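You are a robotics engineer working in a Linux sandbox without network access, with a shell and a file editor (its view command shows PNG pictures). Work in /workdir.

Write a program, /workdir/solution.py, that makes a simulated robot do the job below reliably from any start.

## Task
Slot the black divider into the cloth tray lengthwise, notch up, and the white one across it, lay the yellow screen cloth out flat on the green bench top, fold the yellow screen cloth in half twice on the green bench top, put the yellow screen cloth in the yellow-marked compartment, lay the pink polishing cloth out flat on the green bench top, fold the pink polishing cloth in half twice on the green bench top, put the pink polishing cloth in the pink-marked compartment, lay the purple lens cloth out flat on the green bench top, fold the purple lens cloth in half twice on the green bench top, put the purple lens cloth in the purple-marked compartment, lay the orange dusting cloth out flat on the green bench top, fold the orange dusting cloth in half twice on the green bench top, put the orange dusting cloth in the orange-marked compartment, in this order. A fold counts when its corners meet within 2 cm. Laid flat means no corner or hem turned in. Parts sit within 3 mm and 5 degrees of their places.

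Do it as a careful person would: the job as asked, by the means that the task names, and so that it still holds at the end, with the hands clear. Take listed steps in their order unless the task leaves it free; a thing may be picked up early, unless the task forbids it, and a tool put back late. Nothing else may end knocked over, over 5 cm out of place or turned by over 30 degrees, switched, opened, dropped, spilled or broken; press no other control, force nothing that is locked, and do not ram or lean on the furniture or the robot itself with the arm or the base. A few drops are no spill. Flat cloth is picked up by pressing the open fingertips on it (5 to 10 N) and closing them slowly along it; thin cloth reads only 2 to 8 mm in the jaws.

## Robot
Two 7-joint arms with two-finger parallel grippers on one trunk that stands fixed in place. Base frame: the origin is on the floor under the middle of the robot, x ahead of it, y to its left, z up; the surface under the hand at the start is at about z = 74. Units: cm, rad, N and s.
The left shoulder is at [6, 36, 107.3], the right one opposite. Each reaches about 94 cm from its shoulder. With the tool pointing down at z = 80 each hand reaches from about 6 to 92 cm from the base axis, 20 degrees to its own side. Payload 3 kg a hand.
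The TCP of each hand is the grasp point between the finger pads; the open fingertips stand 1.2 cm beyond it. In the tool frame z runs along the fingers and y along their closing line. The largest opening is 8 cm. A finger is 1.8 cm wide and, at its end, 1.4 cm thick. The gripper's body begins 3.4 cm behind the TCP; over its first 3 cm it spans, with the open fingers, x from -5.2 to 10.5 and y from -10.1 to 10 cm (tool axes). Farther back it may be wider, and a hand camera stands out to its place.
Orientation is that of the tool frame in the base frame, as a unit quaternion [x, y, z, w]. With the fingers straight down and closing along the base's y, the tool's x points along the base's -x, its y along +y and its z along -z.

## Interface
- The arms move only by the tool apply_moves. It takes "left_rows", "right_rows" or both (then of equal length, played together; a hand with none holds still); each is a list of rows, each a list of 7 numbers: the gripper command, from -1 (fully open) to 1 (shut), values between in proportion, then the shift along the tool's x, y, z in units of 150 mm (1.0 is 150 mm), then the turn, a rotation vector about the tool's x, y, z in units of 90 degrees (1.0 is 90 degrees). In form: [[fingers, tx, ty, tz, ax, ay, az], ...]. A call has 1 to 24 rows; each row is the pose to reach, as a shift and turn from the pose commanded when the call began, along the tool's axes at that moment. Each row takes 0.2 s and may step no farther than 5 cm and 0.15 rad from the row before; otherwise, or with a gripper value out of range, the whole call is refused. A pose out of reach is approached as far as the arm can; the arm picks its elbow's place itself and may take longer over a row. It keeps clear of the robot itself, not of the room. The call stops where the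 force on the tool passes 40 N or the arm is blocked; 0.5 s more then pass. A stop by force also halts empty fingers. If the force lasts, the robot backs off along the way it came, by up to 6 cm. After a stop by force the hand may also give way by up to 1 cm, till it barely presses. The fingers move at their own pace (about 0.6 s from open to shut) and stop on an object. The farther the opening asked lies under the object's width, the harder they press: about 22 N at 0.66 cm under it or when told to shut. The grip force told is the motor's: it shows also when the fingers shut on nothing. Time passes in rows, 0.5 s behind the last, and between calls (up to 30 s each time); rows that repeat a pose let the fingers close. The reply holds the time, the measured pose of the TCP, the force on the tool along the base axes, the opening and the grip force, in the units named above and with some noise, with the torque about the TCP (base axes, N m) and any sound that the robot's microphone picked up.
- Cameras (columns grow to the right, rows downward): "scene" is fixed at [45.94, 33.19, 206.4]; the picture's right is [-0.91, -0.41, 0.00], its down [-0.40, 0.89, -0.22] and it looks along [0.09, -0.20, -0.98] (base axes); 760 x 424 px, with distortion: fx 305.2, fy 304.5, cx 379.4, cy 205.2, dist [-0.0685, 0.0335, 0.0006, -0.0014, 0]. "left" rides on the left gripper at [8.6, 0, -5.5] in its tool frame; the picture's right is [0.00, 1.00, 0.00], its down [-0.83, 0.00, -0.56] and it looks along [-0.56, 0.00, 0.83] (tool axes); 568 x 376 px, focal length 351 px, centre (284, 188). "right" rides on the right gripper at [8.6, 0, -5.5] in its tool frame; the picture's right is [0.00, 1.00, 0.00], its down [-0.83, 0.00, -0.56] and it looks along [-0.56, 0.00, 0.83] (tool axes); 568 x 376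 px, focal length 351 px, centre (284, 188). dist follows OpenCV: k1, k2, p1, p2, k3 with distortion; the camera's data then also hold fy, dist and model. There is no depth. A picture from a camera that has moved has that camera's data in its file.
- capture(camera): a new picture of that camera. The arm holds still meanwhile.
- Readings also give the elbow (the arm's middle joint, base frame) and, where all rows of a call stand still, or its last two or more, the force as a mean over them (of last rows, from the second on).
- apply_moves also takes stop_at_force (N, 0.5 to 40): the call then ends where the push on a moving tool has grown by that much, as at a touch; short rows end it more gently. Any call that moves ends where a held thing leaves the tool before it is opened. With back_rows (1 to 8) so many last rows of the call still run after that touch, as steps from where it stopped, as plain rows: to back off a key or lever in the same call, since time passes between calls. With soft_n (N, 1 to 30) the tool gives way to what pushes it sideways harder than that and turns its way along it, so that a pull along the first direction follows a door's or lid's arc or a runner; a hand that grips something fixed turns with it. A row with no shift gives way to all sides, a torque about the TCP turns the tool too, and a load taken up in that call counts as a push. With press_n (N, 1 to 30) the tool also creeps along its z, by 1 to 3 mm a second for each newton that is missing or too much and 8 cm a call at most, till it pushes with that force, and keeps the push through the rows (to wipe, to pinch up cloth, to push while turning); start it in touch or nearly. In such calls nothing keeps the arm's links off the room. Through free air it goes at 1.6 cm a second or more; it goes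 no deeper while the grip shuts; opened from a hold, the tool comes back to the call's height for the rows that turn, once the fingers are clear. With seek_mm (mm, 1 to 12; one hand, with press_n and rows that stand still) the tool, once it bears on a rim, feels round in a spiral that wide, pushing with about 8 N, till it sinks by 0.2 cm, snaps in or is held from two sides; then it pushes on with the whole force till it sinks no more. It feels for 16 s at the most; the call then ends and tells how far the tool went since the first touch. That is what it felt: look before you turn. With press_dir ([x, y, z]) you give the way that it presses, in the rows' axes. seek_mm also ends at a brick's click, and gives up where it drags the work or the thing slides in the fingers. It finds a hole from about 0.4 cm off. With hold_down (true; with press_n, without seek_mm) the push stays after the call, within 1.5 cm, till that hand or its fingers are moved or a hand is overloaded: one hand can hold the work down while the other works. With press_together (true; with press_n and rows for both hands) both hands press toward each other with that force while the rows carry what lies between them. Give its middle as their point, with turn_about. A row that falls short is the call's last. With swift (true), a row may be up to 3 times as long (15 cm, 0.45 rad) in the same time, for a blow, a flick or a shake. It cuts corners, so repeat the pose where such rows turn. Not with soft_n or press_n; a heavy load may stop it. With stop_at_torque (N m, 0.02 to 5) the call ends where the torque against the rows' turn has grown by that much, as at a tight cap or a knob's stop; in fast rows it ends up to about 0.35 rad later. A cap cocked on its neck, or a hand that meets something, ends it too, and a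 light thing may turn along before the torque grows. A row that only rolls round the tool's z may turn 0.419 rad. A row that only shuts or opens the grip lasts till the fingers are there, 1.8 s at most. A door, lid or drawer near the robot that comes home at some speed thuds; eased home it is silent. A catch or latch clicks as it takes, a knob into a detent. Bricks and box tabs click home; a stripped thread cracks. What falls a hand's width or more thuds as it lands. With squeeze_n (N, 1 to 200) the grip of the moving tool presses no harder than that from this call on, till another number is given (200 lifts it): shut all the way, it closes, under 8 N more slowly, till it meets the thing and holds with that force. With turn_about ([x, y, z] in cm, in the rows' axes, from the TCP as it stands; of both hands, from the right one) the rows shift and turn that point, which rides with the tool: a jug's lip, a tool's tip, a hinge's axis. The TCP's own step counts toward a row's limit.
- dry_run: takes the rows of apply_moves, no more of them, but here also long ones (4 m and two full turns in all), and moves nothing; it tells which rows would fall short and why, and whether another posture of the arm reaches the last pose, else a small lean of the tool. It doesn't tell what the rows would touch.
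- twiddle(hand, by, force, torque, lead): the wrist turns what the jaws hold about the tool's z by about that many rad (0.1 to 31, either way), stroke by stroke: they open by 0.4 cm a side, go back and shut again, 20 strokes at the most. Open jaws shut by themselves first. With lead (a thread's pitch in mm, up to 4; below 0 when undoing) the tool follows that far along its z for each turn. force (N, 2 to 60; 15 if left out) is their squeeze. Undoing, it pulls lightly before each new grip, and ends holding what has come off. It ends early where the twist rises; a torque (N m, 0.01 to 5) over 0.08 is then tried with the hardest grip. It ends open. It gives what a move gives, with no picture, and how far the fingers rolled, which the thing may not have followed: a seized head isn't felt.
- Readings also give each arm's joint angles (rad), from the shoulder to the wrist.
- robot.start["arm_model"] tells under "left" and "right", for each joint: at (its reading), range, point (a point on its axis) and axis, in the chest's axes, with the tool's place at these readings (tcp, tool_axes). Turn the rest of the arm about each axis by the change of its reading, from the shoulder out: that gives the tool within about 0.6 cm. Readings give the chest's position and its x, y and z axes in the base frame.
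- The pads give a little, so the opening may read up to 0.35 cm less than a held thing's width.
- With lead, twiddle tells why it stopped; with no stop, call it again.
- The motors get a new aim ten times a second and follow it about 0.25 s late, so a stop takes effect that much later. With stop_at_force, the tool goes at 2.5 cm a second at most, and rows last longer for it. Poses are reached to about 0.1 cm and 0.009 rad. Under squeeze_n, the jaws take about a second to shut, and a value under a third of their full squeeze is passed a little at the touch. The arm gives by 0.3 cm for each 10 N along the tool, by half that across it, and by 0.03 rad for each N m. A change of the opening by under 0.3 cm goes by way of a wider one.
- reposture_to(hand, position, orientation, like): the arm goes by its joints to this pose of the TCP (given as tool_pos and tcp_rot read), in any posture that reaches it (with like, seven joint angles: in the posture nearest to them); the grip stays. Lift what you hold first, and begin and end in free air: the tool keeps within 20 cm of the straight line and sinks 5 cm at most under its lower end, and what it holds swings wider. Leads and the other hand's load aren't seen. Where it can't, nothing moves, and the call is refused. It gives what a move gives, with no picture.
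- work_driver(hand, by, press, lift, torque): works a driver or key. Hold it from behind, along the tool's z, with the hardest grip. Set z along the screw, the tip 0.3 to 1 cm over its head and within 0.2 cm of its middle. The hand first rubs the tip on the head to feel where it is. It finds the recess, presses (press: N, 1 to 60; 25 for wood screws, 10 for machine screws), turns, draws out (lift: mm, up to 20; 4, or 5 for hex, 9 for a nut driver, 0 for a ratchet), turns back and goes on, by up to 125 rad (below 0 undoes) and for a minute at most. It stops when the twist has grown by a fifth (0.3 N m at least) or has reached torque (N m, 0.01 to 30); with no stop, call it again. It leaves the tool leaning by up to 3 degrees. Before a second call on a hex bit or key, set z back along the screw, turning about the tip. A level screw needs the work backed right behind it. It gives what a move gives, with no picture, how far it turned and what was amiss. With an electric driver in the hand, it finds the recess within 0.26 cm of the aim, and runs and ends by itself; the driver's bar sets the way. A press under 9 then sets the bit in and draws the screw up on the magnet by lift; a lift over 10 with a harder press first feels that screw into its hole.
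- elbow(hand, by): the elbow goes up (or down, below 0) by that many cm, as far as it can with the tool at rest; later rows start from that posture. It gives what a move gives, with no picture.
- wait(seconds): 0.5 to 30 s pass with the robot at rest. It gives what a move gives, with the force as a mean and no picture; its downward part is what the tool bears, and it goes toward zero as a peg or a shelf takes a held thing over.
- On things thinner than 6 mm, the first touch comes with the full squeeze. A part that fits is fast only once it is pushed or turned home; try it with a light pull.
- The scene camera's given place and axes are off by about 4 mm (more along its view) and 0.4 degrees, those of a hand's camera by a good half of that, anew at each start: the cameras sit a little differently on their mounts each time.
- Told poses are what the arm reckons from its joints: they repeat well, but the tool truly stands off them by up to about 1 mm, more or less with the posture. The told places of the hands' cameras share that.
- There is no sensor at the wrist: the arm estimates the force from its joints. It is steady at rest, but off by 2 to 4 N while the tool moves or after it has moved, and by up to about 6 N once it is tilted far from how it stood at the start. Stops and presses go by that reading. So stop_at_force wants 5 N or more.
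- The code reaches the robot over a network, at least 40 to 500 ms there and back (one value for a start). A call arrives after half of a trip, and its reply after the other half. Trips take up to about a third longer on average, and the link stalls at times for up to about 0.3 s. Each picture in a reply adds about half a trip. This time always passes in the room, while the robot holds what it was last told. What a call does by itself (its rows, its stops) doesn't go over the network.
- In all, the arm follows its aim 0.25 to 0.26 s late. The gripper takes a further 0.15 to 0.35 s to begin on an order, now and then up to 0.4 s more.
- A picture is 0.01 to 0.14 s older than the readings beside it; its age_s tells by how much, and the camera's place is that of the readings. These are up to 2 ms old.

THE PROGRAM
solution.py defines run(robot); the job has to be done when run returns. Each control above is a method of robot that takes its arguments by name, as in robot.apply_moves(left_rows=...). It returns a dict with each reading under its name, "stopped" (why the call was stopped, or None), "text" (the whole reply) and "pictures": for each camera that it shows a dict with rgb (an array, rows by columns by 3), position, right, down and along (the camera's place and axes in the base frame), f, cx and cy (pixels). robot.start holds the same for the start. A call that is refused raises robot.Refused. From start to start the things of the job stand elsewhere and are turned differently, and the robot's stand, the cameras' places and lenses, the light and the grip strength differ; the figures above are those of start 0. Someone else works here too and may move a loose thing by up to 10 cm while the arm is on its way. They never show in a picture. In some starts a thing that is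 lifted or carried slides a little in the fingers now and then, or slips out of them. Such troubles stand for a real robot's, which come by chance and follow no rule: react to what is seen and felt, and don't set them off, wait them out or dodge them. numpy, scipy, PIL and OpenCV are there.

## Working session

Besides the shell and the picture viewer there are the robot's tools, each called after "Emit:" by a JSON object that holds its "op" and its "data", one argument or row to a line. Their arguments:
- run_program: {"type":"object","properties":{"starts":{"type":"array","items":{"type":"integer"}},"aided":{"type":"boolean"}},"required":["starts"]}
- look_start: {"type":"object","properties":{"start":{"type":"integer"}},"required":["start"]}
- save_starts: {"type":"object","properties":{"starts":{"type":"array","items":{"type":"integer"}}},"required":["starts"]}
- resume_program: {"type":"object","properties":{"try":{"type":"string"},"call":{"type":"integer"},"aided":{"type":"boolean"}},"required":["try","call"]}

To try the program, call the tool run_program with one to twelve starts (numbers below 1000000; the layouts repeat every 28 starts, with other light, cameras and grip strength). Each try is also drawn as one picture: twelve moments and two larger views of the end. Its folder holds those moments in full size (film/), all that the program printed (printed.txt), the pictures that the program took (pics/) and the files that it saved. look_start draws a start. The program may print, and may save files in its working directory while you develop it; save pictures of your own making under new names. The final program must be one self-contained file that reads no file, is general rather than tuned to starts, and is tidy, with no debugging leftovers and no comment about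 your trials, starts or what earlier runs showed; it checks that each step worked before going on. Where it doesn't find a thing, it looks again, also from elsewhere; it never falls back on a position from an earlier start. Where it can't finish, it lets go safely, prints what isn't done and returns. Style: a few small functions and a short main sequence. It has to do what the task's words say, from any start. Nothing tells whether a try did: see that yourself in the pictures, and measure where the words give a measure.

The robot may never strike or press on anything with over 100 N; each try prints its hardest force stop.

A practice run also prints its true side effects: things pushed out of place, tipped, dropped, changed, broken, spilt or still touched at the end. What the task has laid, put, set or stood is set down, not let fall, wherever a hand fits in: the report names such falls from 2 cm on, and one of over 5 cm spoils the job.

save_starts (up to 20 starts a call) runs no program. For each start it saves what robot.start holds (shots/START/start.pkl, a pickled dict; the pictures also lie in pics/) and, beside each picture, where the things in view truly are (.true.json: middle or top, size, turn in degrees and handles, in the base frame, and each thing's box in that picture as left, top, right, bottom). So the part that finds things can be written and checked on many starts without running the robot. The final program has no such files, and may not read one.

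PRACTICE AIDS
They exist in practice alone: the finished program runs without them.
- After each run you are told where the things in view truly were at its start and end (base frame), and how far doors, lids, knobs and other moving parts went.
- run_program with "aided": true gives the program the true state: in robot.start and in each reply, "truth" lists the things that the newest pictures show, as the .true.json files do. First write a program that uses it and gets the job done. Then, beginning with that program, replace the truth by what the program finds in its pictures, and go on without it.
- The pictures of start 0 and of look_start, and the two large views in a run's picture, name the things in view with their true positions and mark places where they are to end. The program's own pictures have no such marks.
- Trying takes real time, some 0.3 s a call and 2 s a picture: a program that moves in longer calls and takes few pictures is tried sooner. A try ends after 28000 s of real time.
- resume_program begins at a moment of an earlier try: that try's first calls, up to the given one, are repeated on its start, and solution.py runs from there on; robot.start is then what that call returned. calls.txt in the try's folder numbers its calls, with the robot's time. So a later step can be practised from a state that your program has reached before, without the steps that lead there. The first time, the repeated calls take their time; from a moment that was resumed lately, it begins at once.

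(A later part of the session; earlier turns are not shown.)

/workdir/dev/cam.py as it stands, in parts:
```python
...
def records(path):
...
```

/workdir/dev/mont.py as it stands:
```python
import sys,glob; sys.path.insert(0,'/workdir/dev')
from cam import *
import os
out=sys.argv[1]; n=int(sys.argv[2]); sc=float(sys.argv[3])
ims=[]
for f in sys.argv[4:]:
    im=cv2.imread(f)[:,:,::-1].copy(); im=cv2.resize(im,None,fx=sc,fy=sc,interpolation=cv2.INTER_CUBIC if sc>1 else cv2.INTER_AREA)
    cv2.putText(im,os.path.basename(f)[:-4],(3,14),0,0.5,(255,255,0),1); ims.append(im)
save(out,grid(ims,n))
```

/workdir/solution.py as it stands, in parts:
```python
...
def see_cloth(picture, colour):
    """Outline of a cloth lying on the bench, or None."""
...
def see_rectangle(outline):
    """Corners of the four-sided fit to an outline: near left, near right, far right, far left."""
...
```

```bash
cd /workdir && cat src/4_cloth.py src/9_dbg.py
```

```text
# ----------------------------------------------------------- handling cloth

CLOTH_SIDE = 24.0
HANG_AXIS = np.array([50.0, 0.0])
HANG_Z = BENCH_Z + 51
VIEW_DISTANCE = 34
VIEW_TURNS = (-68, -23, 22, 67)
LEAN = 7


def facing(hand):
    """The yaw at which a hand faces the other one."""
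    return -90 * SIDE[hand]


def pinch(rig, spots):
    """Press open fingertips on cloth and close them slowly along it."""
    rig.move({hand: [spot + [0, 0, 9, 0, 0, 0, 0], spot + [0, 0, 1.5, 0, 0, 0, 0], spot] for hand, spot in spots.items()})
    t0 = rig.state["t"]  #dbg
    closing = np.append([1, 1], np.linspace(1, 0, 9))
    if rig.move({hand: [pose(gap=spot[6] * share) for share in closing] for hand, spot in spots.items()}, press_n=6):
        log("   pinch stop", rig.state["stopped"][:80])  #dbg
        rig.move({hand: [pose(gap=0)] for hand in spots})
    log("   pinch %.1fs" % (rig.state["t"] - t0), [(rig.width(h), float(rig.place(h)[2])) for h in spots])  #dbg


def check_grip(rig, *hands):
    grips(rig, hands)  #dbg
    if not all(rig.holds(hand) for hand in hands):
        raise Mishap("the cloth is not in the fingers")


def let_go(rig, hands, onward):
    """Open on the bench and leave in the direction in which the cloth was drawn."""
    rig.move({hand: [pose(gap=2), pose(gap=4), pose(),
                     *(pose(rig.place(hand)[:2] + step * onward, rig.place(hand)[2] + rise)
                       for step, rise in ((1.5, 1.5), (3, 4), (3, 8)))] for hand in hands})


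def overview(rig, work, near):
    """Outlines of the cloths around a place, by colour."""
    target = np.array([np.clip(near[0], 45, 64), min(near[1], work[1] + 22), BENCH_Z])
    rig.move({"left": [view_pose(target, 54, -10, -25), pose(gap=8)], "right": [resting("right")]})
    picture = rig.look("left")
    outlines = {colour: see_cloth(picture, colour) for colour in COLOURS}
    return {colour: outline for colour, outline in outlines.items() if outline is not None}


def depth_in(outline, xy):
    """How far a point lies inside an outline; negative outside."""
    return cv2.pointPolygonTest(outline, (float(xy[0]), float(xy[1])), True)


def pick_up(rig, colour, work, yaw=0):
    """Take a cloth, however it lies, in the left hand."""
    for near in work + np.array([[8, 25], [30, 20], [0, 0], [20, -15], [0, -35]]):
        outlines = overview(rig, work, near)
        if colour in outlines:
            break
    else:
        raise Mishap(f"the {colour} cloth was not found")
    outline = outlines.pop(colour)
    grid = middle_of(outline) + np.mgrid[-14:14:0.5, -14:14:0.5].reshape(2, -1).T

    def drawback(xy):
        crowding = sum(max(0, 6 + depth_in(other, xy)) for other in outlines.values())
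        strain = max(0, abs(reach("left", xy) - 53) - 23)
        return norm(xy - work) + 5 * (max(0, 3.5 - depth_in(outline, xy)) + crowding + strain)

    spot = min(grid, key=drawback)
    pinch(rig, {"left": pose(spot, TOUCH_Z + 0.9, yaw, 0, 0, 6)})
    rig.move({"left": [pose(z=BENCH_Z + 10), pose(spot + 4 * unit(work - spot), BENCH_Z + 32)]}, pace=3.5)
    check_grip(rig, "left")


def put_aside(rig, colour, work, place):
    pick_up(rig, colour, work)
    rig.move({"left": [pose(place), pose(z=BENCH_Z + 6)]}, pace=4)
    rig.move({"left": [pose(gap=8), pose(), pose(), pose(z=BENCH_Z + 14), pose(place - [10, 0], BENCH_Z + 30)]})


# ------------------------------------------------- opening a cloth in the air

def approach_yaw(hand):
    return -102 * SIDE[hand]


def hanging_mask(picture, colour):
    """The hanging cloth, without things of its colour on the bench behind it."""
    mask = tint_mask(picture, colour, against_grey=True)
    pixels = np.argwhere(mask)
    mask[tuple(pixels[unit(rays(picture, pixels[:, ::-1]))[:, 2] < -0.11].T)] = 0
    blobs = sorted(contours(mask), key=cv2.contourArea)
    if not blobs or cv2.contourArea(blobs[-1]) < 1500:
        raise Mishap("no cloth hangs from the hand")
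    return cv2.drawContours(np.zeros_like(mask), blobs[-1:], 0, 1, -1)


def beside(picture, mask, points):
    """How far points show outside a mask: once with height counting much, once hardly."""
    pixels = project(picture, points).T[::-1]
    return np.array([map_coordinates(distance_transform_edt(mask == 0, sampling=(weight, 1)), pixels, order=0, cval=999)
                     for weight in (4, 0.15)]) * VIEW_DISTANCE / picture["f"]


def hanging_shape(rig, holder, colour):
    """Turn the cloth before the other hand's camera and carve its lower part out of space.

    Returns points measured from the grip, and the margin that the cloth's sway added to them.
    """
    viewer, grip = OTHER[holder], np.append(HANG_AXIS, HANG_Z)

    def misses(points, turn, level):
        view = view_pose(grip + [0, 0, level + 8], VIEW_DISTANCE, approach_yaw(viewer), 70)
        rig.move({holder: [pose(HANG_AXIS, HANG_Z, facing(holder) + turn, 0, 0)], viewer: [view]}, smooth=True, hold=1)
        picture = rig.look(viewer)
        keep_view(rig, holder, picture, turn)  #dbg
        return beside(picture, hanging_mask(picture, colour), grip + turned(points, turn))

    plane = turned(np.mgrid[0:1, -15:15:0.3, -37:-3:0.3].reshape(3, -1).T, approach_yaw(viewer) - VIEW_TURNS[0])
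    low = np.min(plane[:, 2] + 3 * misses(plane, VIEW_TURNS[0], -31)[0])
    space = np.mgrid[-13:13:0.3, -13:13:0.3, low - 7:low + 11:0.3].reshape(3, -1).T
    strict, loose = np.sort([misses(space, turn, low) for turn in VIEW_TURNS], axis=0).swapaxes(0, 1)
    miss = np.maximum(strict[-2], loose[-1])  # a tip seen edge-on may be missing from one view
    margin = miss[np.argmin(space[:, 2] + 3 * miss)] + 0.3
    if margin > 3:
        raise Mishap("the hanging cloth cannot be made out")
    return space[miss < margin], margin


def corner_hold(shape):
    """The lowest corner of a hanging shape and the side from which it is easiest to reach."""
    tip = shape[shape[:, 2].argmin()]
    tip = shape[(norm(shape - tip) < 1.8) & (shape[:, 2] < tip[2] + 1.3)].mean(axis=0)
    spot = np.append(tip[:2], shape[:, 2].min() + 1.4)
    around = (shape - spot)[shape[:, 2] < spot[2] + 6, :2]
    return spot, {side: np.max(around @ towards(side)) for side in range(0, 360, 10)}


def hem_holds(shape, margin):
    """The two places where the hems rise from the lowest corner, each with the side it faces."""
    level = shape[:, 2].min() + 5
    cut = shape[np.abs(shape[:, 2] - level) < 0.2, :2]
    across = np.linalg.svd(cut - cut.mean(axis=0), full_matrices=False)[2][0]
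    holds = []
    for out in (across, -across):
        extent = cut @ out
        end = cut[extent > extent.max() - 2].mean(axis=0)
        holds.append((np.append(end + (extent.max() - margin - 1.2 - end @ out) * out, level), heading(out)))
    return holds


def turn_for(holder, side):
    """How far the holder must turn to show a side of the cloth to the other hand."""
    return wrap(approach_yaw(OTHER[holder]) + 180 - side)


def take_hanging(rig, holder, spot, side):
    """Close the free hand, held level, on a spot of the hanging cloth."""
    taker, turn = OTHER[holder], turn_for(holder, side)
    xy, z = HANG_AXIS + turned(spot[:2], turn), HANG_Z + spot[2]
    yaw = approach_yaw(taker)
    back = pose(xy - 10 * towards(yaw), z - 1, yaw, 85, 0, 6)
    rig.move({holder: [pose(yaw=facing(holder) + turn)], taker: [back]}, smooth=True, hold=6)
    aim_error(rig, taker, np.append(xy, z), turn)  #dbg
    rig.move({taker: [pose(xy - 4 * towards(yaw)), pose(xy, z), pose(), pose(gap=3), pose(gap=0)]}, pace=2, hold=3)
    grips(rig, [taker])  #dbg
    if not rig.holds(taker):
        rig.move({taker: [pose(gap=8), back]})
    return rig.holds(taker)


def level_hands(rig, holder, span, z, pitch):
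    """Swing the two grips side by side."""
    taker = OTHER[holder]
    start = {hand: rig.measured(hand) for hand in SIDE}
    middle, apart = (rig.place(holder) + rig.place(taker)) / 2, rig.place(holder) - rig.place(taker)
    ways = {holder: [], taker: []}
    for share in (0.25, 0.5, 0.75, 1):
        half = unit(unit(apart) * (1 - share) + [0, SIDE[holder] * share, 0]) * (norm(apart) * (1 - share) + span * share) / 2
        for hand, sign in ((holder, 1), (taker, -1)):
            place = middle * (1 - share) + np.append(HANG_AXIS, z) * share + sign * half
            yaw = np.interp(share, [0, 0.6], [start[hand][3], facing(hand)])
            ways[hand].append(pose(place, place[2], yaw, start[hand][4] * (1 - share) + pitch * share, 0))
    rig.move(ways, pace=4.2)


def hand_over(rig, holder):
    taker = OTHER[holder]
    level_hands(rig, holder, min(norm(rig.place(holder) - rig.place(taker)) - 0.5, 13), HANG_Z - 9, 45)
    check_grip(rig, taker)
    away = HANG_AXIS + [0, 24 * SIDE[holder]]
    rig.move({holder: [pose(gap=8), pose(), pose(), pose(away), pose(z=HANG_Z - 20, yaw=approach_yaw(holder), pitch=60)],
              taker: [pose(), pose(), pose(), pose(z=HANG_Z - 4), pose(HANG_AXIS, HANG_Z, facing(taker) - 30, 0)]})


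def pair(middle, z, yaw, span):
    """Waypoints of two hands that face each other; yaw runs from the left to the right one."""
    return {hand: pose(middle - SIDE[hand] * span / 2 * towards(yaw), z, yaw + 90 - 90 * SIDE[hand], LEAN, 0)
            for hand in SIDE}


def carry(rig, pairs, **options):
    rig.move({hand: [both[hand] for both in pairs] for hand in SIDE}, **options)


def lay_down(rig, end, angle, span, drop):
    """Draw a cloth that hangs between the hands onto the bench, ending with the grips at a place."""
    onward = towards(angle)
    way = [pair(end - back * onward, TOUCH_Z + height, angle - 90, span) for back, height in
           ((drop + 4, drop + 5), (drop + 3.5, drop + 1), (drop - 3, drop - 4), (3.5, 2.8), (0, 0.8))]
    carry(rig, way[:1], smooth=True, hold=3)
    check_grip(rig, *SIDE)
    corners(rig, "hanging")  #dbg
    carry(rig, way[1:], pace=2.5)
    let_go(rig, SIDE, onward)


def open_in_air(rig, colour, work):
    """Regrip until the cloth hangs by a corner, take a far hem too and lay it down with one fold left in it."""
    rig.move({"left": [pose(), pose(HANG_AXIS, HANG_Z, facing("left") - 40)],
              "right": [pose((55, -42), 104, 100, 0), pose((55, -30), 104, approach_yaw("right"), 55)]})
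    holder = "left"
    for _ in range(7):
        shape, margin = hanging_shape(rig, holder, colour)
        log("  hang", holder, "t", rig.state["t"], "low", shape[:, 2].min().round(1), "margin", margin)  #dbg
        if shape[:, 2].min() > -1.2 * CLOTH_SIDE:
            spot, bulk = corner_hold(shape)
            side = min(bulk, key=lambda side: max(bulk[side], 2.5) + (turn_for(holder, side) / 75) ** 2)
            if take_hanging(rig, holder, spot, side):
                hand_over(rig, holder)
                holder = OTHER[holder]
        elif take_hanging(rig, holder, *min(hem_holds(shape, margin), key=lambda hold: abs(turn_for(holder, hold[1])))):
            span = norm(rig.place("left") - rig.place("right")) + 0.5
            level_hands(rig, holder, span, HANG_Z - 17, 15)
            angle = -22 * SIDE[holder]
            lay_down(rig, work + 8 * towards(angle) + [0, 4 * SIDE[holder]], angle, span, 0.8 * CLOTH_SIDE)
            return
    raise Mishap("the cloth would not open")


# --------------------------------------------------- flattening and folding

def survey(rig, colour, work):
    """Outline of the cloth in the work area, seen from above."""
    rig.move({"left": [view_pose(np.append(work, BENCH_Z), 45, -90, -28), pose(gap=8)],
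              "right": [pose(work - [3, 36], BENCH_Z + 22, 80, 0, 0, 8)]})
    picture = rig.look("left")
    outline = see_cloth(picture, colour)
    keep_survey(rig, picture, outline, work)  #dbg
    if outline is None:
        raise Mishap(f"the {colour} cloth is not in the work area")
    return outline


def free_hem(outline):
    """The left and right corner of the hem that lies most nearly straight and square, or None."""
    found = []
    tips = see_corners(outline)
    for first, ahead, back in tips:
        for second, on, behind in tips:
            along = unit(second - first)
            bends = [heading(ahead), heading(-behind), heading(back) - 90, heading(on) - 90] - heading(along)
            awkward = max(0, abs(wrap(heading(along) - 98, 180)) - 40)
            flaw = abs(norm(second - first) - CLOTH_SIDE + 0.3) + np.abs(wrap(bends)).sum() / 12 + awkward / 6
            found.append((flaw, first, second, turned(along, 90)))
    flaw, first, second, inward = min(found, key=lambda hem: hem[0], default=(np.inf,) * 4)
    log("  hem flaw", np.round(flaw, 1), first, second)  #dbg
    if flaw > 8:
        return None
    return (first, second, inward) if (first - second) @ towards(98) > 0 else (second, first, inward)


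def pinch_hem(rig, left, right, inward):
    """Take a hem by both corners; returns the middle, yaw and span of the grips."""
    middle, span = (left + right) / 2 + TUNE("inset", 0.3) * inward, norm(right - left) - 2.8
    yaw = wrap(heading(right - left) + 90) - 90
    spots = pair(middle, TOUCH_Z + 0.5, yaw, span)
    pinch(rig, {hand: np.append(spot[:6], TUNE("gap", 4)) for hand, spot in spots.items()})
    corners(rig, "pinched")  #dbg
    carry(rig, [pair(middle + inward, TOUCH_Z + 3, yaw, span)], pace=2)
    check_grip(rig, *SIDE)
    return middle, yaw, span


def lay_by_hem(rig, hem, work):
    middle, yaw, span = pinch_hem(rig, *hem)
    carry(rig, [pair(middle + 11 * hem[2], BENCH_Z + CLOTH_SIDE + 7, yaw, span)], pace=3.5)
    lay_down(rig, work + [CLOTH_SIDE / 2 - 1, 0], 0, span, CLOTH_SIDE - 1)


def misshape(outline, length, width):
    """How far, at worst, an outline is from a full rectangle of a size."""
    box = see_rectangle(outline)
    sides = norm(box - np.roll(box, -1, axis=0))
    blunt = max(-depth_in(outline, corner) for corner in box)
    ragged = max(abs(depth_in(np.float32(box), xy)) for xy in outline)
    log("  shape", sides, "blunt %.2f ragged %.2f" % (blunt, ragged))  #dbg
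    return max(blunt, ragged, *np.abs(sides - [length, width] * 2))


def lay_flat(rig, colour, work):
    pick_up(rig, colour, work)
    open_in_air(rig, colour, work)
    for _ in range(4):
        outline = survey(rig, colour, work)
        if cv2.contourArea(outline) > 0.9 * CLOTH_SIDE ** 2 and misshape(outline, CLOTH_SIDE, CLOTH_SIDE) < 1.2:
            return outline
        hem = free_hem(outline)
        if hem is None:
            break
        try:
            lay_by_hem(rig, hem, work)
        except Mishap as mishap:
            log("  MISHAP", mishap)  #dbg
            set_down(rig, work)
    raise Mishap("the cloth does not lie flat")


def fold_arc(length, land):
    """Run and height of the grip on its way over a fold."""
    run = length - 2
    return ((0.35 * run, 8.8), (0.6 * run, 9.3), (run - 2, land + 2.2), (run, land))


def fold_first(rig, outline):
    """Fold the far hem onto the near one with both hands."""
    near_left, near_right, far_right, far_left = see_rectangle(outline)
    over = (near_left + near_right - far_left - far_right) / 2
    middle, yaw, span = pinch_hem(rig, far_left, far_right, unit(over))
    carry(rig, [pair(middle + run * unit(over), TOUCH_Z + height, yaw, span)
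                for run, height in fold_arc(norm(over), 1.1)], pace=2)
    corners(rig, "over")  #dbg
    let_go(rig, SIDE, unit(over))


def fold_second(rig, outline):
    """Fold the left end onto the right one."""
    near_left, near_right, far_right, far_left = see_rectangle(outline)
    over = (near_right + far_right - near_left - far_left) / 2
    spot = 0.55 * near_left + 0.45 * far_left + TUNE("inset2", 0.3) * unit(over)
    pinch(rig, {"left": pose(spot, TOUCH_Z + 0.6, heading(over) + 90, 0, TUNE("roll2", -3), TUNE("gap2", 4))})
    corners(rig, "pinched")  #dbg
    rig.move({"left": [pose(spot + unit(over), TOUCH_Z + 3, roll=0)]}, pace=2)
    check_grip(rig, "left")
    rig.move({"left": [pose(spot + run * unit(over), TOUCH_Z + height) for run, height in fold_arc(norm(over), 1.4)]}, pace=2)
    corners(rig, "over")  #dbg
    let_go(rig, ["left"], unit(over))


def stow(rig, outline, mark):
    """Take the folded cloth by its open end and draw it down into a compartment."""
    near_left, near_right, far_right, far_left = see_rectangle(outline)
    inward = unit(near_left + far_left - near_right - far_right)
    spot = 0.55 * near_right + 0.45 * far_right + TUNE("inset3", 0.3) * inward
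    rig.move({"left": [resting("left")], "right": [pose(yaw=heading(inward) - 90)]})
    pinch(rig, {"right": pose(spot, TOUCH_Z + 1, heading(inward) - 90, 0, TUNE("roll3", 6), TUNE("gap3", 5))})
    corners(rig, "pinched")  #dbg
    onward = towards(-90)
    end = mark + 5 * onward
    rig.move({"right": [pose(spot + inward, TOUCH_Z + 4, roll=0), pose(spot + 6 * inward, TOUCH_Z + 19),
                        pose(end - 11 * onward, yaw=0)]}, pace=3, hold=2)
    check_grip(rig, "right")
    corners(rig, "hanging")  #dbg
    rig.move({"right": [pose(end - back * onward, TOUCH_Z + height) for back, height in ((11, 12), (6, 9), (2, 5), (0, 1.6))]}, pace=2)
    rig.move({"right": [pose(gap=2), pose(), pose(), pose(z=TOUCH_Z + 12)]}, pace=2)
    corners(rig, "stowed")  #dbg


def set_down(rig, work):
    """Lower whatever cloth the hands hold onto the work area, open them and lift them clear."""
    holding = [hand for hand in SIDE if rig.holds(hand)]
    if holding and max(rig.place(hand)[2] for hand in holding) > BENCH_Z + 8:
        keeper = max(holding, key=lambda hand: rig.place(hand)[2])
        free = OTHER[keeper]
        rig.move({free: [pose(gap=8), pose(), pose(rig.place(free)[:2] + [0, 10 * SIDE[free]], max(rig.place(free)[2], 100)), resting(free)]})
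        rig.move({keeper: [pose(work, max(rig.place(keeper)[2] - 15, 90), facing(keeper), 0, 0), pose(z=BENCH_Z + 6)]})
    rig.move({hand: [pose(gap=8), pose(), pose(), pose(z=max(rig.place(hand)[2], BENCH_Z + 16))] for hand in SIDE})


import pickle, traceback
np.set_printoptions(precision=2, suppress=True, linewidth=220, legacy='1.25')
NOW = dict(col='orange', shade='black', tag='', tune={}); REC = []; VIEWS = []
def log(*a):
    with open('log.txt', 'a') as f: print(*[round(float(x), 2) if isinstance(x, (float, np.floating)) else x for x in a], file=f)
def TUNE(k, v): return NOW['tune'].get(k, v)
def truth(rig, key, field='centre'):
    for t in rig.state.get('truth', []):
        if t['name'].startswith(key) and field in t: return t
def tc(rig): return truth(rig, NOW['col'], 'own_corners')
def trace(rig, tracks, options):
    s = rig.state
    miss = {h: float(norm(rig.place(h) - t[-1, :3])) for h, t in tracks.items()}
    with open('trace.txt', 'a') as f:
        print(s['t'], *[f"{h[0]} {rig.measured(h)} F{np.array(s[h+'_force'])} q{np.array(s[h+'_joint angles'])}" for h in tracks], options, s['stopped'] or '', file=f)
    if not options and not s['stopped'] and (max(miss.values()) > 0.6): log('   !!', s['t'], miss, (s['stopped'] or '')[:100])
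    for l in s['text'].split('\n'):
        if 'sound' in l.lower() or 'heard' in l.lower(): log('   SOUND', s['t'], l[:100])
def thing(rig, hand, tag):
    t = truth(rig, NOW['shade']); y = truth(rig, 'cloth tray')
    log('   ', tag, rig.state['t'], rig.place(hand), 'F', np.array(rig.state[hand + '_force']), t and (t['centre'], t.get('yaw'), t.get('tilt')), y and y['centre'][:2])
def divider_error(rig, hand, shade, middle, angle):
    NOW['shade'] = shade; t = truth(rig, shade)
    log('divider', shade, hand, middle, angle, t and turned(middle - t['centre'][:2], -t['yaw']))
def grips(rig, hands):
    t = tc(rig); out = []
    for h in hands:
        d = (np.array(t['own_corners']) - rig.place(h)) @ rig.axes(h) if t else np.zeros((1, 3))
        out += [rig.width(h), d[np.argmin(norm(d))].round(1)]
    log('   grips', *out)
def corners(rig, tag):
    t = tc(rig)
    if t: log('   corners', tag, t['own_corners'])
def aim_error(rig, hand, p, turn):
    t = tc(rig)
    if t:
        c = np.array(t['own_corners']); log('   aim turn', round(turn), 'corner', ((c - p) @ rig.axes(hand))[np.argmin(norm(c - p))].round(1), 'drops', np.sort(HANG_Z - c[:, 2]))
def small(p): return dict(p, rgb=cv2.imencode('.png', p['rgb'])[1])
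def keep_view(rig, holder, picture, turn):
    t = tc(rig)
    with open('views.pkl', 'ab') as f: pickle.dump(dict(pic=small(picture), turn=turn, holder=holder, col=NOW['col'], t=rig.state['t'], corners=t and t['own_corners']), f)
def spread_of(t):
    c = np.array(t['own_corners']); return np.sort(norm(c[:, None] - c)[np.triu_indices(4, 1)]).round(1)
def keep_survey(rig, picture, outline, work):
    t = tc(rig)
    with open('rec.pkl', 'ab') as f: pickle.dump(dict(pic=small(picture), truth=t, col=NOW['col'], tag=NOW['tag'], W=work, t=rig.state['t']), f)
    log(' survey', NOW['col'], NOW['tag'], 't', rig.state['t'], 'area', outline is not None and round(cv2.contourArea(outline)), t and (t['lies_open'], t['top_z']), t and spread_of(t))
    corners(rig, 'survey')
```

```bash
cd /workdir && cat dev/x.py dev/m2.py dev/m1.py dev/build.sh dev/last.sh
```

```text
N = [0]; LEAN = 3
def shot(rig, hand, name):
    p = rig.look(hand); N[0] += 1
    cv2.imwrite(f'x_{N[0]:02d}{name}.png', np.ascontiguousarray(cv2.resize(p['rgb'][::-1, ::-1, ::-1], None, fx=.5, fy=.5, interpolation=cv2.INTER_AREA)))
def pinch3(rig, spots, squeeze=7, force=7):
    rig.move({hand: [spot + [0, 0, 9, 0, 0, 0, 0], spot + [0, 0, 1.2, 0, 0, 0, 0], spot] for hand, spot in spots.items()})
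    t = rig.state['t']
    if rig.move({hand: [pose(), pose(), pose(gap=0)] for hand in spots}, hold=2, press_n=force, squeeze_n=squeeze): log('STOP', rig.state['stopped'][:70])
    log('pinched %.1fs' % (rig.state['t'] - t), [(rig.measured(h)[[2, 5, 6]], rig.state[h + '_force']) for h in spots])
def pinch_edge(rig, hand, edge, inward, yaw, depth, clear, thick, force=6, pitch=0, follow=1.0):
    """outer finger on the bench, inner finger stays put"""
    sign = np.sign(turned(towards(yaw), 90) @ inward)
    def at(gap):
        roll = min(np.degrees(thick / (gap + 1.4)), 9 + 10 * (thick - .35))
        return pose(edge + inward * (depth - (gap * follow + (depth + clear) * (1 - follow)) / 2 - 1.2 * np.radians(roll)), TOUCH_Z + 0.7 * thick + 0.15, yaw, pitch, sign * roll, gap)
    way = [at(g) for g in np.linspace(depth + clear, 0, int((depth + clear) / 0.35) + 1)]
    rig.move({hand: [way[0] + [0, 0, 9, 0, 0, 0, 0], way[0] + [0, 0, 1.5, 0, 0, 0, 0], way[0]]})
    t = rig.state['t']; shot(rig, hand, 'pre')
    if rig.move({hand: [way[0]] + way}, hold=2, press_n=force): log('STOP', rig.state['stopped'][:70]); rig.move({hand: [pose(gap=0)]})
    log('pinched %.1fs' % (rig.state['t'] - t), rig.measured(hand), rig.state[hand + '_force'])
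def pinch4(rig, spots, force=6, **kw):
    rig.move({hand: [spot + [0, 0, 9, 0, 0, 0, 0], spot + [0, 0, 1.5, 0, 0, 0, 0], spot] for hand, spot in spots.items()})
    t = rig.state['t']; gap = max(s[6] for s in spots.values())
    if kw.pop('shots', 0):
        for h in spots: shot(rig, h, 'pre')
    if rig.move({hand: [pose()] + [pose(gap=g) for g in np.linspace(gap, 0, int(gap / 0.35) + 1)] for hand in spots}, press_n=force, **kw): log('STOP', rig.state['stopped'][:70]); rig.move({h: [pose(gap=0)] for h in spots})
    log('pinched %.1fs' % (rig.state['t'] - t), [(rig.measured(h)[[2, 5, 6]], rig.state[h + '_force']) for h in spots])
def pair(middle, z, yaw, span, lean=3, gap=None):
    return {hand: pose(middle - SIDE[hand] * span / 2 * towards(yaw), z, yaw + 90 - 90 * SIDE[hand], lean, 0, gap) for hand in SIDE}
def drape(rig, mid, yaw, span, lean, end, angle, tag):
    carry(rig, [pair(mid, TOUCH_Z + 3, yaw, span, lean)], pace=1.5)
    grips(rig, SIDE)
    if tag: shot(rig, 'left', 'up'); shot(rig, 'right', 'up')
    u = towards(angle)
    carry(rig, [pair(mid, TOUCH_Z + 13, yaw, span, lean), pair(end - 15 * u, TOUCH_Z + 13, angle - 90, span, lean)], pace=2, hold=2)
    corners(rig, 'hang')
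    if tag: shot(rig, 'left', 'hang')
    carry(rig, [pair(end + (a - 15) * u, TOUCH_Z + h, angle - 90, span, lean) for a, h in ((0, 12), (1, 10), (5, 8), (9, 5), (13, 2.4), (15, 1.0))], pace=2)
    grips(rig, SIDE); corners(rig, 'laid')
    let_go(rig, SIDE, u)
def box_along(o, angle):
    c = o.mean(0); return turned(see_rectangle(np.float32(turned(o - c, -angle))), angle) + c
def stay(rig, hands):
    for h in hands: rig.aim[h][:6] = rig.measured(h)[:6]
def quiet(rig, ways, **kw):
    try: s = rig.move(ways, **kw)
    except Mishap: s = True
    if s: log('      STOP', rig.state['stopped'][:85])
    return s
def fz(rig, hands): return [(float(rig.place(h)[2]), rig.state[h + '_force'][2], rig.width(h)) for h in hands]
def press(rig, hands, depth=0.27, free=0.2):
    """creep down; returns per hand how much deeper it must still go"""
    stay(rig, hands); z0 = {h: rig.place(h)[2] for h in hands}
    quiet(rig, {h: [pose(z=z0[h] - free - 0.2)] for h in hands}, pace=0.06)
    stay(rig, hands)
    return {h: depth - (rig.place(h)[2] - (z0[h] - free - 0.2)) for h in hands}
def touch(rig, hands):
    out = []
    for h in hands:
        stay(rig, [h]); s = rig.move({h: [pose(z=rig.place(h)[2] - 0.9)]}, pace=0.08, stop_at_force=5)
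        out.append((s and rig.state['stopped'][15:17] + ('!' if 'limit' in rig.state['stopped'] else ''), float(rig.place(h)[2]), rig.state[h + '_force'][2]))
    return out
def pinch5(rig, spots, depth=0.12, step=0.4, shots=0):
    rig.move({hand: [spot + [0, 0, 4, 0, 0, 0, 0], spot + [0, 0, 1, 0, 0, 0, 0], spot] for hand, spot in spots.items()})
    t = rig.state['t']; T = touch(rig, spots)
    if shots:
        for h in spots: shot(rig, h, 'pre')
    for _ in range(5):
        stay(rig, spots); n = int(max(rig.width(h) for h in spots) / step) + 1
        if not quiet(rig, {h: [pose(z=rig.place(h)[2] - depth * (.8 + .2 * k / n), gap=rig.width(h) * (1 - k / n) if k else None) for k in range(n + 1)] for h in spots}, hold=1): break
        depth *= 0.7
    log('pinched %.1fs' % (rig.state['t'] - t), T, fz(rig, spots))
def smooth(rig, mid, u, yaw, span):
    carry(rig, [pair(mid + a * u, TOUCH_Z + h, yaw, span, 3, 2) for a, h in ((7, 3), (7.5, 1.2), (7.5, .5))])
    touch(rig, SIDE); stay(rig, SIDE)
    goal = pair(mid + 13.5 * u, None, yaw - np.clip(yaw + 90, -4, 4), span, 3)
    quiet(rig, {h: [pose(z=rig.place(h)[2] - .08), goal[h], pose(), pose(z=TOUCH_Z + 1), pose(z=TOUCH_Z + 2)] for h in SIDE}, pace=1)
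def run(robot):
    rig = Rig(robot); NOW['col'] = 'yellow'; work = np.array([48, 13.])
    try:
        o = survey(rig, 'yellow', work)
        for depth, step in [(.12, .4), (.08, .4), (.16, .4), (.12, .8)] * 2:
            C = np.array(tc(rig)['own_corners'])[:, :2]; nr, fr, fl, nl = C; u = unit(fl + fr - nl - nr)
            l, r = (nl + fl) / 2, (nr + fr) / 2
            mid = (l + r) / 2; span = 21; yaw = heading(r - l)
            pinch5(rig, pair(mid, TOUCH_Z + .5, yaw, span, 3, 4.5), depth, step)
            D = (np.array(tc(rig)['own_corners'])[:, :2] - C) @ u
            log('  ', depth, step, 'L err %.2f take %.1f R err %.2f take %.1f' % ((D[3] + D[2]) / 2, D[3] - D[2], (D[0] + D[1]) / 2, D[0] - D[1]))
            stay(rig, SIDE); s = np.sign((work - mid) @ u)
            carry(rig, [pair(mid, TOUCH_Z + h, yaw, span, 3, g) for h, g in ((.7, 0), (.7, 4), (.7, 4), (4, 4))])
            smooth(rig, mid, s * u, yaw, span)
            log('     after', spread_of(tc(rig)), tc(rig)['top_z'])
        o = survey(rig, 'yellow', work)
        nl, nr, fr, fl = see_rectangle(o); u = unit(fl + fr - nl - nr)
        l, r = (nl + fl) / 2, (nr + fr) / 2
        mid = (l + r) / 2 - 0.5 * u; span = norm(l - r) - 3.5; yaw = heading(r - l)
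        pinch5(rig, pair(mid, TOUCH_Z + 0.5, yaw, span, 3, 4.5)); corners(rig, 'pinch')
        drape(rig, mid, yaw, span, 3, work + 6 * towards(-35), -35, 0)
        o = survey(rig, 'yellow', work)
        nl, nr, fr, fl = box_along(o, -35); u = unit(fl + fr - nl - nr); c = (nl + nr + fl + fr) / 4
        a, b = turned(o - c, -heading(u)).T; near = a[(abs(b) < 3) & (a < 0)].mean(); far = a[(abs(b) < 3) & (a > 0)].mean(); log(near, far)
        l, r = c + (near + 0.65) * u, c + (far - 1.5) * u
        mid = (l + r) / 2; span = norm(l - r); yaw = heading(r - l)
        carry(rig, [pair(mid, TOUCH_Z + 12, yaw, span + 14, 15, 4.5)])
        pinch5(rig, pair(mid, TOUCH_Z + 0.75, yaw, span, 15, 4.5), shots=1)
        shot(rig, 'left', 'pinch'); shot(rig, 'right', 'pinch'); corners(rig, 'pinch')
        drape(rig, mid, yaw, span, 15, work + [6, 0], 20, 1)
        o = survey(rig, 'yellow', work); misshape(o, 12, 12)
    except Exception:
        log(traceback.format_exc())
def run(robot):
    rig = Rig(robot)
    try:
        marks = find_marks(rig, "right")
        tray = tray_pose(marks)[0]
        work = np.array([48.0, tray[1] + 44])
        for hand in ("right", "left"):
            calibrate(rig, hand, tray)
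        put_aside(rig, "orange", work, work + [32, 21])
        for shade in DIVIDERS:
            if not fit_divider(rig, shade, marks):
                log("DIVIDER FAILED"); return
        for colour in COLOURS[:NCOL]:
            NOW['col'] = colour
            for attempt in range(2):
                try:
                    NOW['tag'] = 'lay'; outline = lay_flat(rig, colour, work)
                    fold_first(rig, outline); NOW['tag'] = 'f1'; outline = survey(rig, colour, work); misshape(outline, 24, 12)
                    fold_second(rig, outline); NOW['tag'] = 'f2'; outline = survey(rig, colour, work); misshape(outline, 12, 12)
                    stow(rig, outline, marks[colour])
                    NOW['tag'] = 'in'; p = look_at(rig, "right", marks[colour], distance=35); keep_survey(rig, p, see_cloth(p, colour), marks[colour])
                    break
                except Mishap as m:
                    log("MISHAP", m); set_down(rig, work)
            else:
                return
    except Exception:
        log(traceback.format_exc())
NCOL = 1
#!/bin/bash
cd /workdir; cat src/[1-8]*.py src/9_dbg.py $1 > solution.py; python3 -m py_compile solution.py && wc -l solution.py
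#!/bin/bash
# show the log and pictures of the newest resume
cd /workdir; d=$(ls -d runs/* | tail -1); cat $d/log.txt
python3 dev/showrec.py 4 0.12 all $d; python3 dev/mont.py view/b.png ${1:-5} 1 $d/x_*.png
python3 - <<'P'
import cv2,numpy as np
a=[cv2.imread(f'/workdir/view/{n}.png') for n in 'ab']; w=max(i.shape[1] for i in a)
cv2.imwrite('/workdir/view/a.png',np.vstack([cv2.copyMakeBorder(i,0,0,0,w-i.shape[1],0) for i in a]))
P
```

```bash
cd /workdir && cat dev/showrec.py dev/mont.py; ls runs | tail -22 | tr '\n' ' '; python3 dev/showrec.py 4 0.14 all runs/013_start50 runs/013_start35 runs/022_start50; grep -n "" runs/022_start50/calls.txt | awk 'NR>215' | cut -c1-70 | head -50
```

```text
import sys,glob; sys.path.insert(0,'/workdir/dev')
from cam import *
n=int(sys.argv[1]); res=float(sys.argv[2]); tags=sys.argv[3].split(','); ims=[]
for d in sys.argv[4:]:
    for e in records(d+'/rec.pkl'):
        if tags!=['all'] and e['tag'] not in tags: continue
        W=e['W']; S=19
        im=top(e['pic'],W[0]-S,W[0]+S,W[1]-S,W[1]+S,res)
        im=np.clip(im*1.3,0,255).astype(np.uint8)
        if e['truth']:
            for c in e['truth']['own_corners']: cv2.circle(im,(int((W[1]+S-c[1])/res),int((W[0]+S-c[0])/res)),2,(255,255,255),1)
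        cv2.putText(im,f"{d.split('start')[-1]} {e['tag']} {e['t']:.0f}s {e['truth']['lies_open'] if e['truth'] else ''}",(2,12),0,0.42,(255,255,255),1); ims.append(im)
save('/workdir/view/a.png',grid(ims,n))
import sys,glob; sys.path.insert(0,'/workdir/dev')
from cam import *
import os
out=sys.argv[1]; n=int(sys.argv[2]); sc=float(sys.argv[3])
ims=[]
for f in sys.argv[4:]:
    im=cv2.imread(f)[:,:,::-1].copy(); im=cv2.resize(im,None,fx=sc,fy=sc,interpolation=cv2.INTER_CUBIC if sc>1 else cv2.INTER_AREA)
    cv2.putText(im,os.path.basename(f)[:-4],(3,14),0,0.5,(255,255,0),1); ims.append(im)
save(out,grid(ims,n))
011_start1 011_start12 011_start17 011_start3 011_start6 012_start1 012_start17 012_start3 013_start32 013_start35 013_start38 013_start49 013_start50 014_start50 015_start50 016_start50 017_start50 018_start50 019_start50 020_start50 021_start50 022_start50 216:216 514.5 s capture
217:217 515.6 s apply_moves
218:218 515.8 s capture
219:219 516.0 s capture
220:220 519.7 s apply_moves
221:221 519.9 s capture
222:222 525.5 s apply_moves
223:223 527.6 s apply_moves
224:224 530.6 s apply_moves
225:225 530.8 s capture
```

View /workdir/view/a.png

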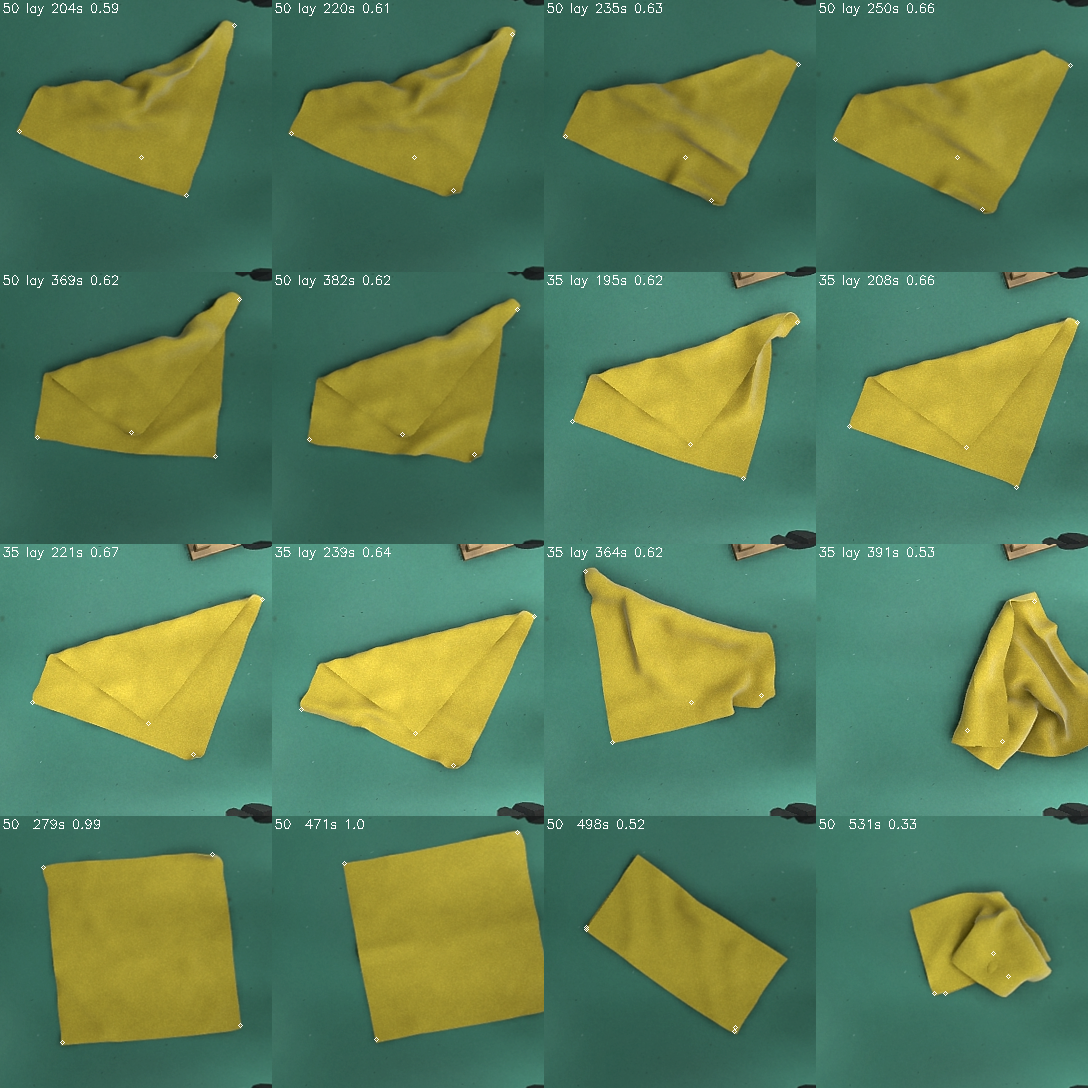

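```bash
cd /workdir && tail -19 runs/022_start50/log.txt | cut -c1-200; awk '$2>465 && $2<500' runs/022_start50/calls.txt | tr '\n' ';'; python3 - <<'P'
import sys; sys.path.insert(0,'/workdir/dev')
from cam import *
for e in records('runs/022_start50/rec.pkl'): t=e['truth']
print(t)
P
```

```text
   corners survey [[40.4, -7.3, 74.1], [64.7, -2.4, 74.1], [60.3, 21.9, 74.1], [35.7, 17.4, 74.8]]
pinched 10.3s [('8 ', 75.47, 1.0), ('8 ', 75.4, 1.0)] [(75.43, 2.8, 0.24), (75.39, 2.1, 0.24)]
   corners pinch [[42.1, -7.1, 74.1], [62.9, -2.7, 74.1], [58.3, 21.9, 74.1], [37.2, 17.6, 74.7]]
   grips 0.24 [  1.7 -10.2   3.2] 0.24 [ 1.9 10.   3.8]
   corners hang [[32.6, 8.4, 76.2], [33.4, 8.5, 76.1], [48.1, 28.5, 75.9], [45.7, 29.1, 76.2]]
   grips 0.24 [  1.7 -11.    1.2] 0.24 [ 1.6 10.1  1.7]
   corners laid [[36.9, 5.2, 74.7], [37.5, 5.2, 74.4], [51.3, 26.2, 74.2], [51.0, 26.0, 74.9]]
 survey yellow  t 498.4 area 323 (0.52, 75.4) [ 0.6  0.8 24.9 25.1 25.2 25.4]
   corners survey [[36.9, 5.3, 74.7], [37.4, 5.2, 74.4], [51.4, 26.1, 74.2], [51.1, 26.0, 74.9]]
-6.45 6.19
pinched 11.3s [('6 ', 75.62, 1.0), ('10', 75.56, 1.6)] [(75.58, 2.2, 0.24), (75.53, 2.1, 0.48)]
   corners pinch [[37.6, 7.4, 74.2], [37.8, 5.2, 74.7], [51.6, 25.9, 74.2], [49.7, 24.6, 74.9]]
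   grips 0.24 [ 0.5 10.2  3.3] 0.22 [ -8.9 -10.3   5.7]
   corners hang [[37.8, 13.4, 76.1], [44.2, 5.2, 74.6], [47.7, 7.1, 74.2], [40.3, 13.2, 76.3]]
   grips 0.24 [  1.5 -10.3   1.8] 0.24 [-1.2  7.8  2.5]
   corners laid [[42.1, 15.3, 74.1], [44.1, 5.1, 74.1], [47.8, 7.1, 74.1], [42.2, 13.8, 74.1]]
 survey yellow  t 530.6 area 199 (0.33, 77.7) [ 1.5  3.9  8.8  9.1 10.1 10.6]
   corners survey [[42.1, 15.4, 74.1], [44.5, 5.1, 74.1], [47.8, 7.1, 74.1], [42.2, 13.9, 74.1]]
  shape [16.54 13.98 14.96 13.96] blunt 2.13 ragged 1.40
195 467.6 s apply_moves;196 470.8 s apply_moves;197 470.9 s capture;198 473.5 s apply_moves;199 475.7 s apply_moves;200 478.0 s apply_moves;201 483.8 s apply_moves;202 484.9 s apply_moves;203 489.3 s apply_moves;204 492.8 s apply_moves;205 495.8 s apply_moves;206 498.4 s apply_moves;207 498.6 s capture;{'name': 'yellow screen cloth', 'centre': [48.8, 8.5, 75.0], 'corners': [[42.1, 15.4, 74.1], [45.7, 0.2, 76.3], [56.2, 6.3, 74.9], [53.8, 18.8, 74.1]], 'top_z': 77.7, 'own_corners': [[42.1, 15.4, 74.1], [44.5, 5.1, 74.1], [47.8, 7.1, 74.1], [42.2, 13.9, 74.1]], 'lies_open': 0.33}
```

```bash
cd /workdir && cat dev/cam.py | head -40; python3 - <<'P'
import sys; sys.path.insert(0,'/workdir/dev'); sys.path.insert(0,'/workdir')
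from cam import records
import solution as S, numpy as np
for d in ('runs/022_start50','runs/016_start50'):
  for e in records(d+'/rec.pkl'):
    o=S.see_cloth(e['pic'],'yellow'); print(e['t'], S.see_rectangle(o).round(1).tolist(), e['truth']['own_corners'])
P
grep -E "^(473|478|483)" runs/022_start50/trace.txt | cut -c1-250
```

```text
import numpy as np, cv2, json, pickle
def project(pic, P):
    P=np.asarray(P,float); d=P-np.array(pic['position'])
    x=d@np.array(pic['right']); y=d@np.array(pic['down']); z=d@np.array(pic['along'])
    z=np.maximum(z,1e-3); x=x/z; y=y/z
    if pic.get('dist') is not None:
        k1,k2,p1,p2,k3=pic['dist']; r2=x*x+y*y; k=1+k1*r2+k2*r2**2+k3*r2**3
        x,y=x*k+2*p1*x*y+p2*(r2+2*x*x), y*k+p1*(r2+2*y*y)+2*p2*x*y
    return np.stack([pic['f']*x+pic['cx'], pic.get('fy',pic['f'])*y+pic['cy']],-1)
def top(pic,x0,x1,y0,y1,res,z=74.0):
    # up = +x, left = +y
    xs=np.arange(x1,x0,-res); ys=np.arange(y1,y0,-res)
    X,Y=np.meshgrid(xs,ys,indexing='ij')
    uv=project(pic,np.stack([X,Y,np.full_like(X,z)],-1)).astype(np.float32)
    return cv2.remap(pic['rgb'],uv[...,0],uv[...,1],cv2.INTER_CUBIC)
def load(p):
    d=json.load(open(p.replace('.png','.json'))); d['rgb']=cv2.imread(p)[:,:,::-1].copy(); return d
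def save(p,im): cv2.imwrite(p,np.ascontiguousarray(im[:,:,::-1]))
def grid(ims,n):
    h=max(i.shape[0] for i in ims); w=max(i.shape[1] for i in ims)
    ims=[cv2.copyMakeBorder(i,0,h-i.shape[0],0,w-i.shape[1],cv2.BORDER_CONSTANT) for i in ims]
    while len(ims)%n: ims.append(np.zeros_like(ims[0]))
    return np.vstack([np.hstack(ims[r:r+n]) for r in range(0,len(ims),n)])
def records(path):
    import os
    if not os.path.exists(path): return
    with open(path,'rb') as f:
        while True:
            try: e=pickle.load(f)
            except EOFError: return
            e['pic']['rgb']=cv2.imdecode(e['pic']['rgb'],1); yield e
279.1 [[35.1, 23.3], [37.1, -1.7], [62.0, 1.1], [60.3, 25.6]] [[37.6, -1.6, 74.1], [61.6, 2.2, 74.4], [59.8, 25.9, 74.1], [35.3, 23.2, 74.6]]
470.8 [[35.6, 17.5], [40.0, -7.4], [65.0, -2.6], [60.2, 22.0]] [[40.4, -7.3, 74.1], [64.7, -2.4, 74.1], [60.3, 21.9, 74.1], [35.7, 17.4, 74.8]]
498.4 [[51.1, 26.3], [36.4, 5.5], [47.1, -1.6], [61.5, 19.0]] [[36.9, 5.3, 74.7], [37.4, 5.2, 74.4], [51.4, 26.1, 74.2], [51.1, 26.0, 74.9]]
530.6 [[42.5, 14.4], [44.3, -2.1], [56.1, 5.5], [55.1, 20.4]] [[42.1, 15.4, 74.1], [44.5, 5.1, 74.1], [47.8, 7.1, 74.1], [42.2, 13.9, 74.1]]
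279.3 [[35.1, 23.3], [37.1, -1.6], [62.0, 1.1], [60.3, 25.6]] [[37.6, -1.6, 74.1], [61.6, 2.2, 74.4], [59.8, 25.9, 74.1], [35.3, 23.2, 74.6]]
297.6 [[51.5, 25.4], [53.3, -0.1], [66.1, 1.2], [64.1, 26.2]] [[53.9, 0.1, 74.6], [54.2, 0.6, 74.4], [52.0, 25.5, 74.2], [51.8, 25.0, 74.8]]
473.5 l [ 47.67  18.04  75.79 -79.2    2.51  -0.16   4.51] F[-1.8  0.8 -0.4] q[ 0.1   0.46  0.22  2.51 -0.33  0.18 -0.76] r [ 51.77  -3.52  75.71 100.38   2.79   0.23   4.51] F[-0.4 -0.1  0.4] q[ 0.19  0.66  0.37  2.13 -0.45  0.42 -0.85] {} 
478.0 r [ 51.77  -3.5   75.4  100.39   2.77   0.07   4.51] F[-0.7 -0.1  1. ] q[ 0.2   0.66  0.37  2.13 -0.45  0.41 -0.85] {'stop_at_force': 5} stopped in row 8 (right hand): the force on the tool changed by as much as was asked; the commanded pose no
483.8 l [ 47.77  18.08  75.43 -79.2    2.26  -0.21   0.24] F[-1.9  0.3  2.8] q[ 0.11  0.47  0.21  2.5  -0.34  0.18 -0.75] r [ 51.8   -3.52  75.39 100.23   3.01  -0.03   0.24] F[1.  0.6 2.1] q[ 0.19  0.66  0.37  2.13 -0.45  0.41 -0.85] {} 
```

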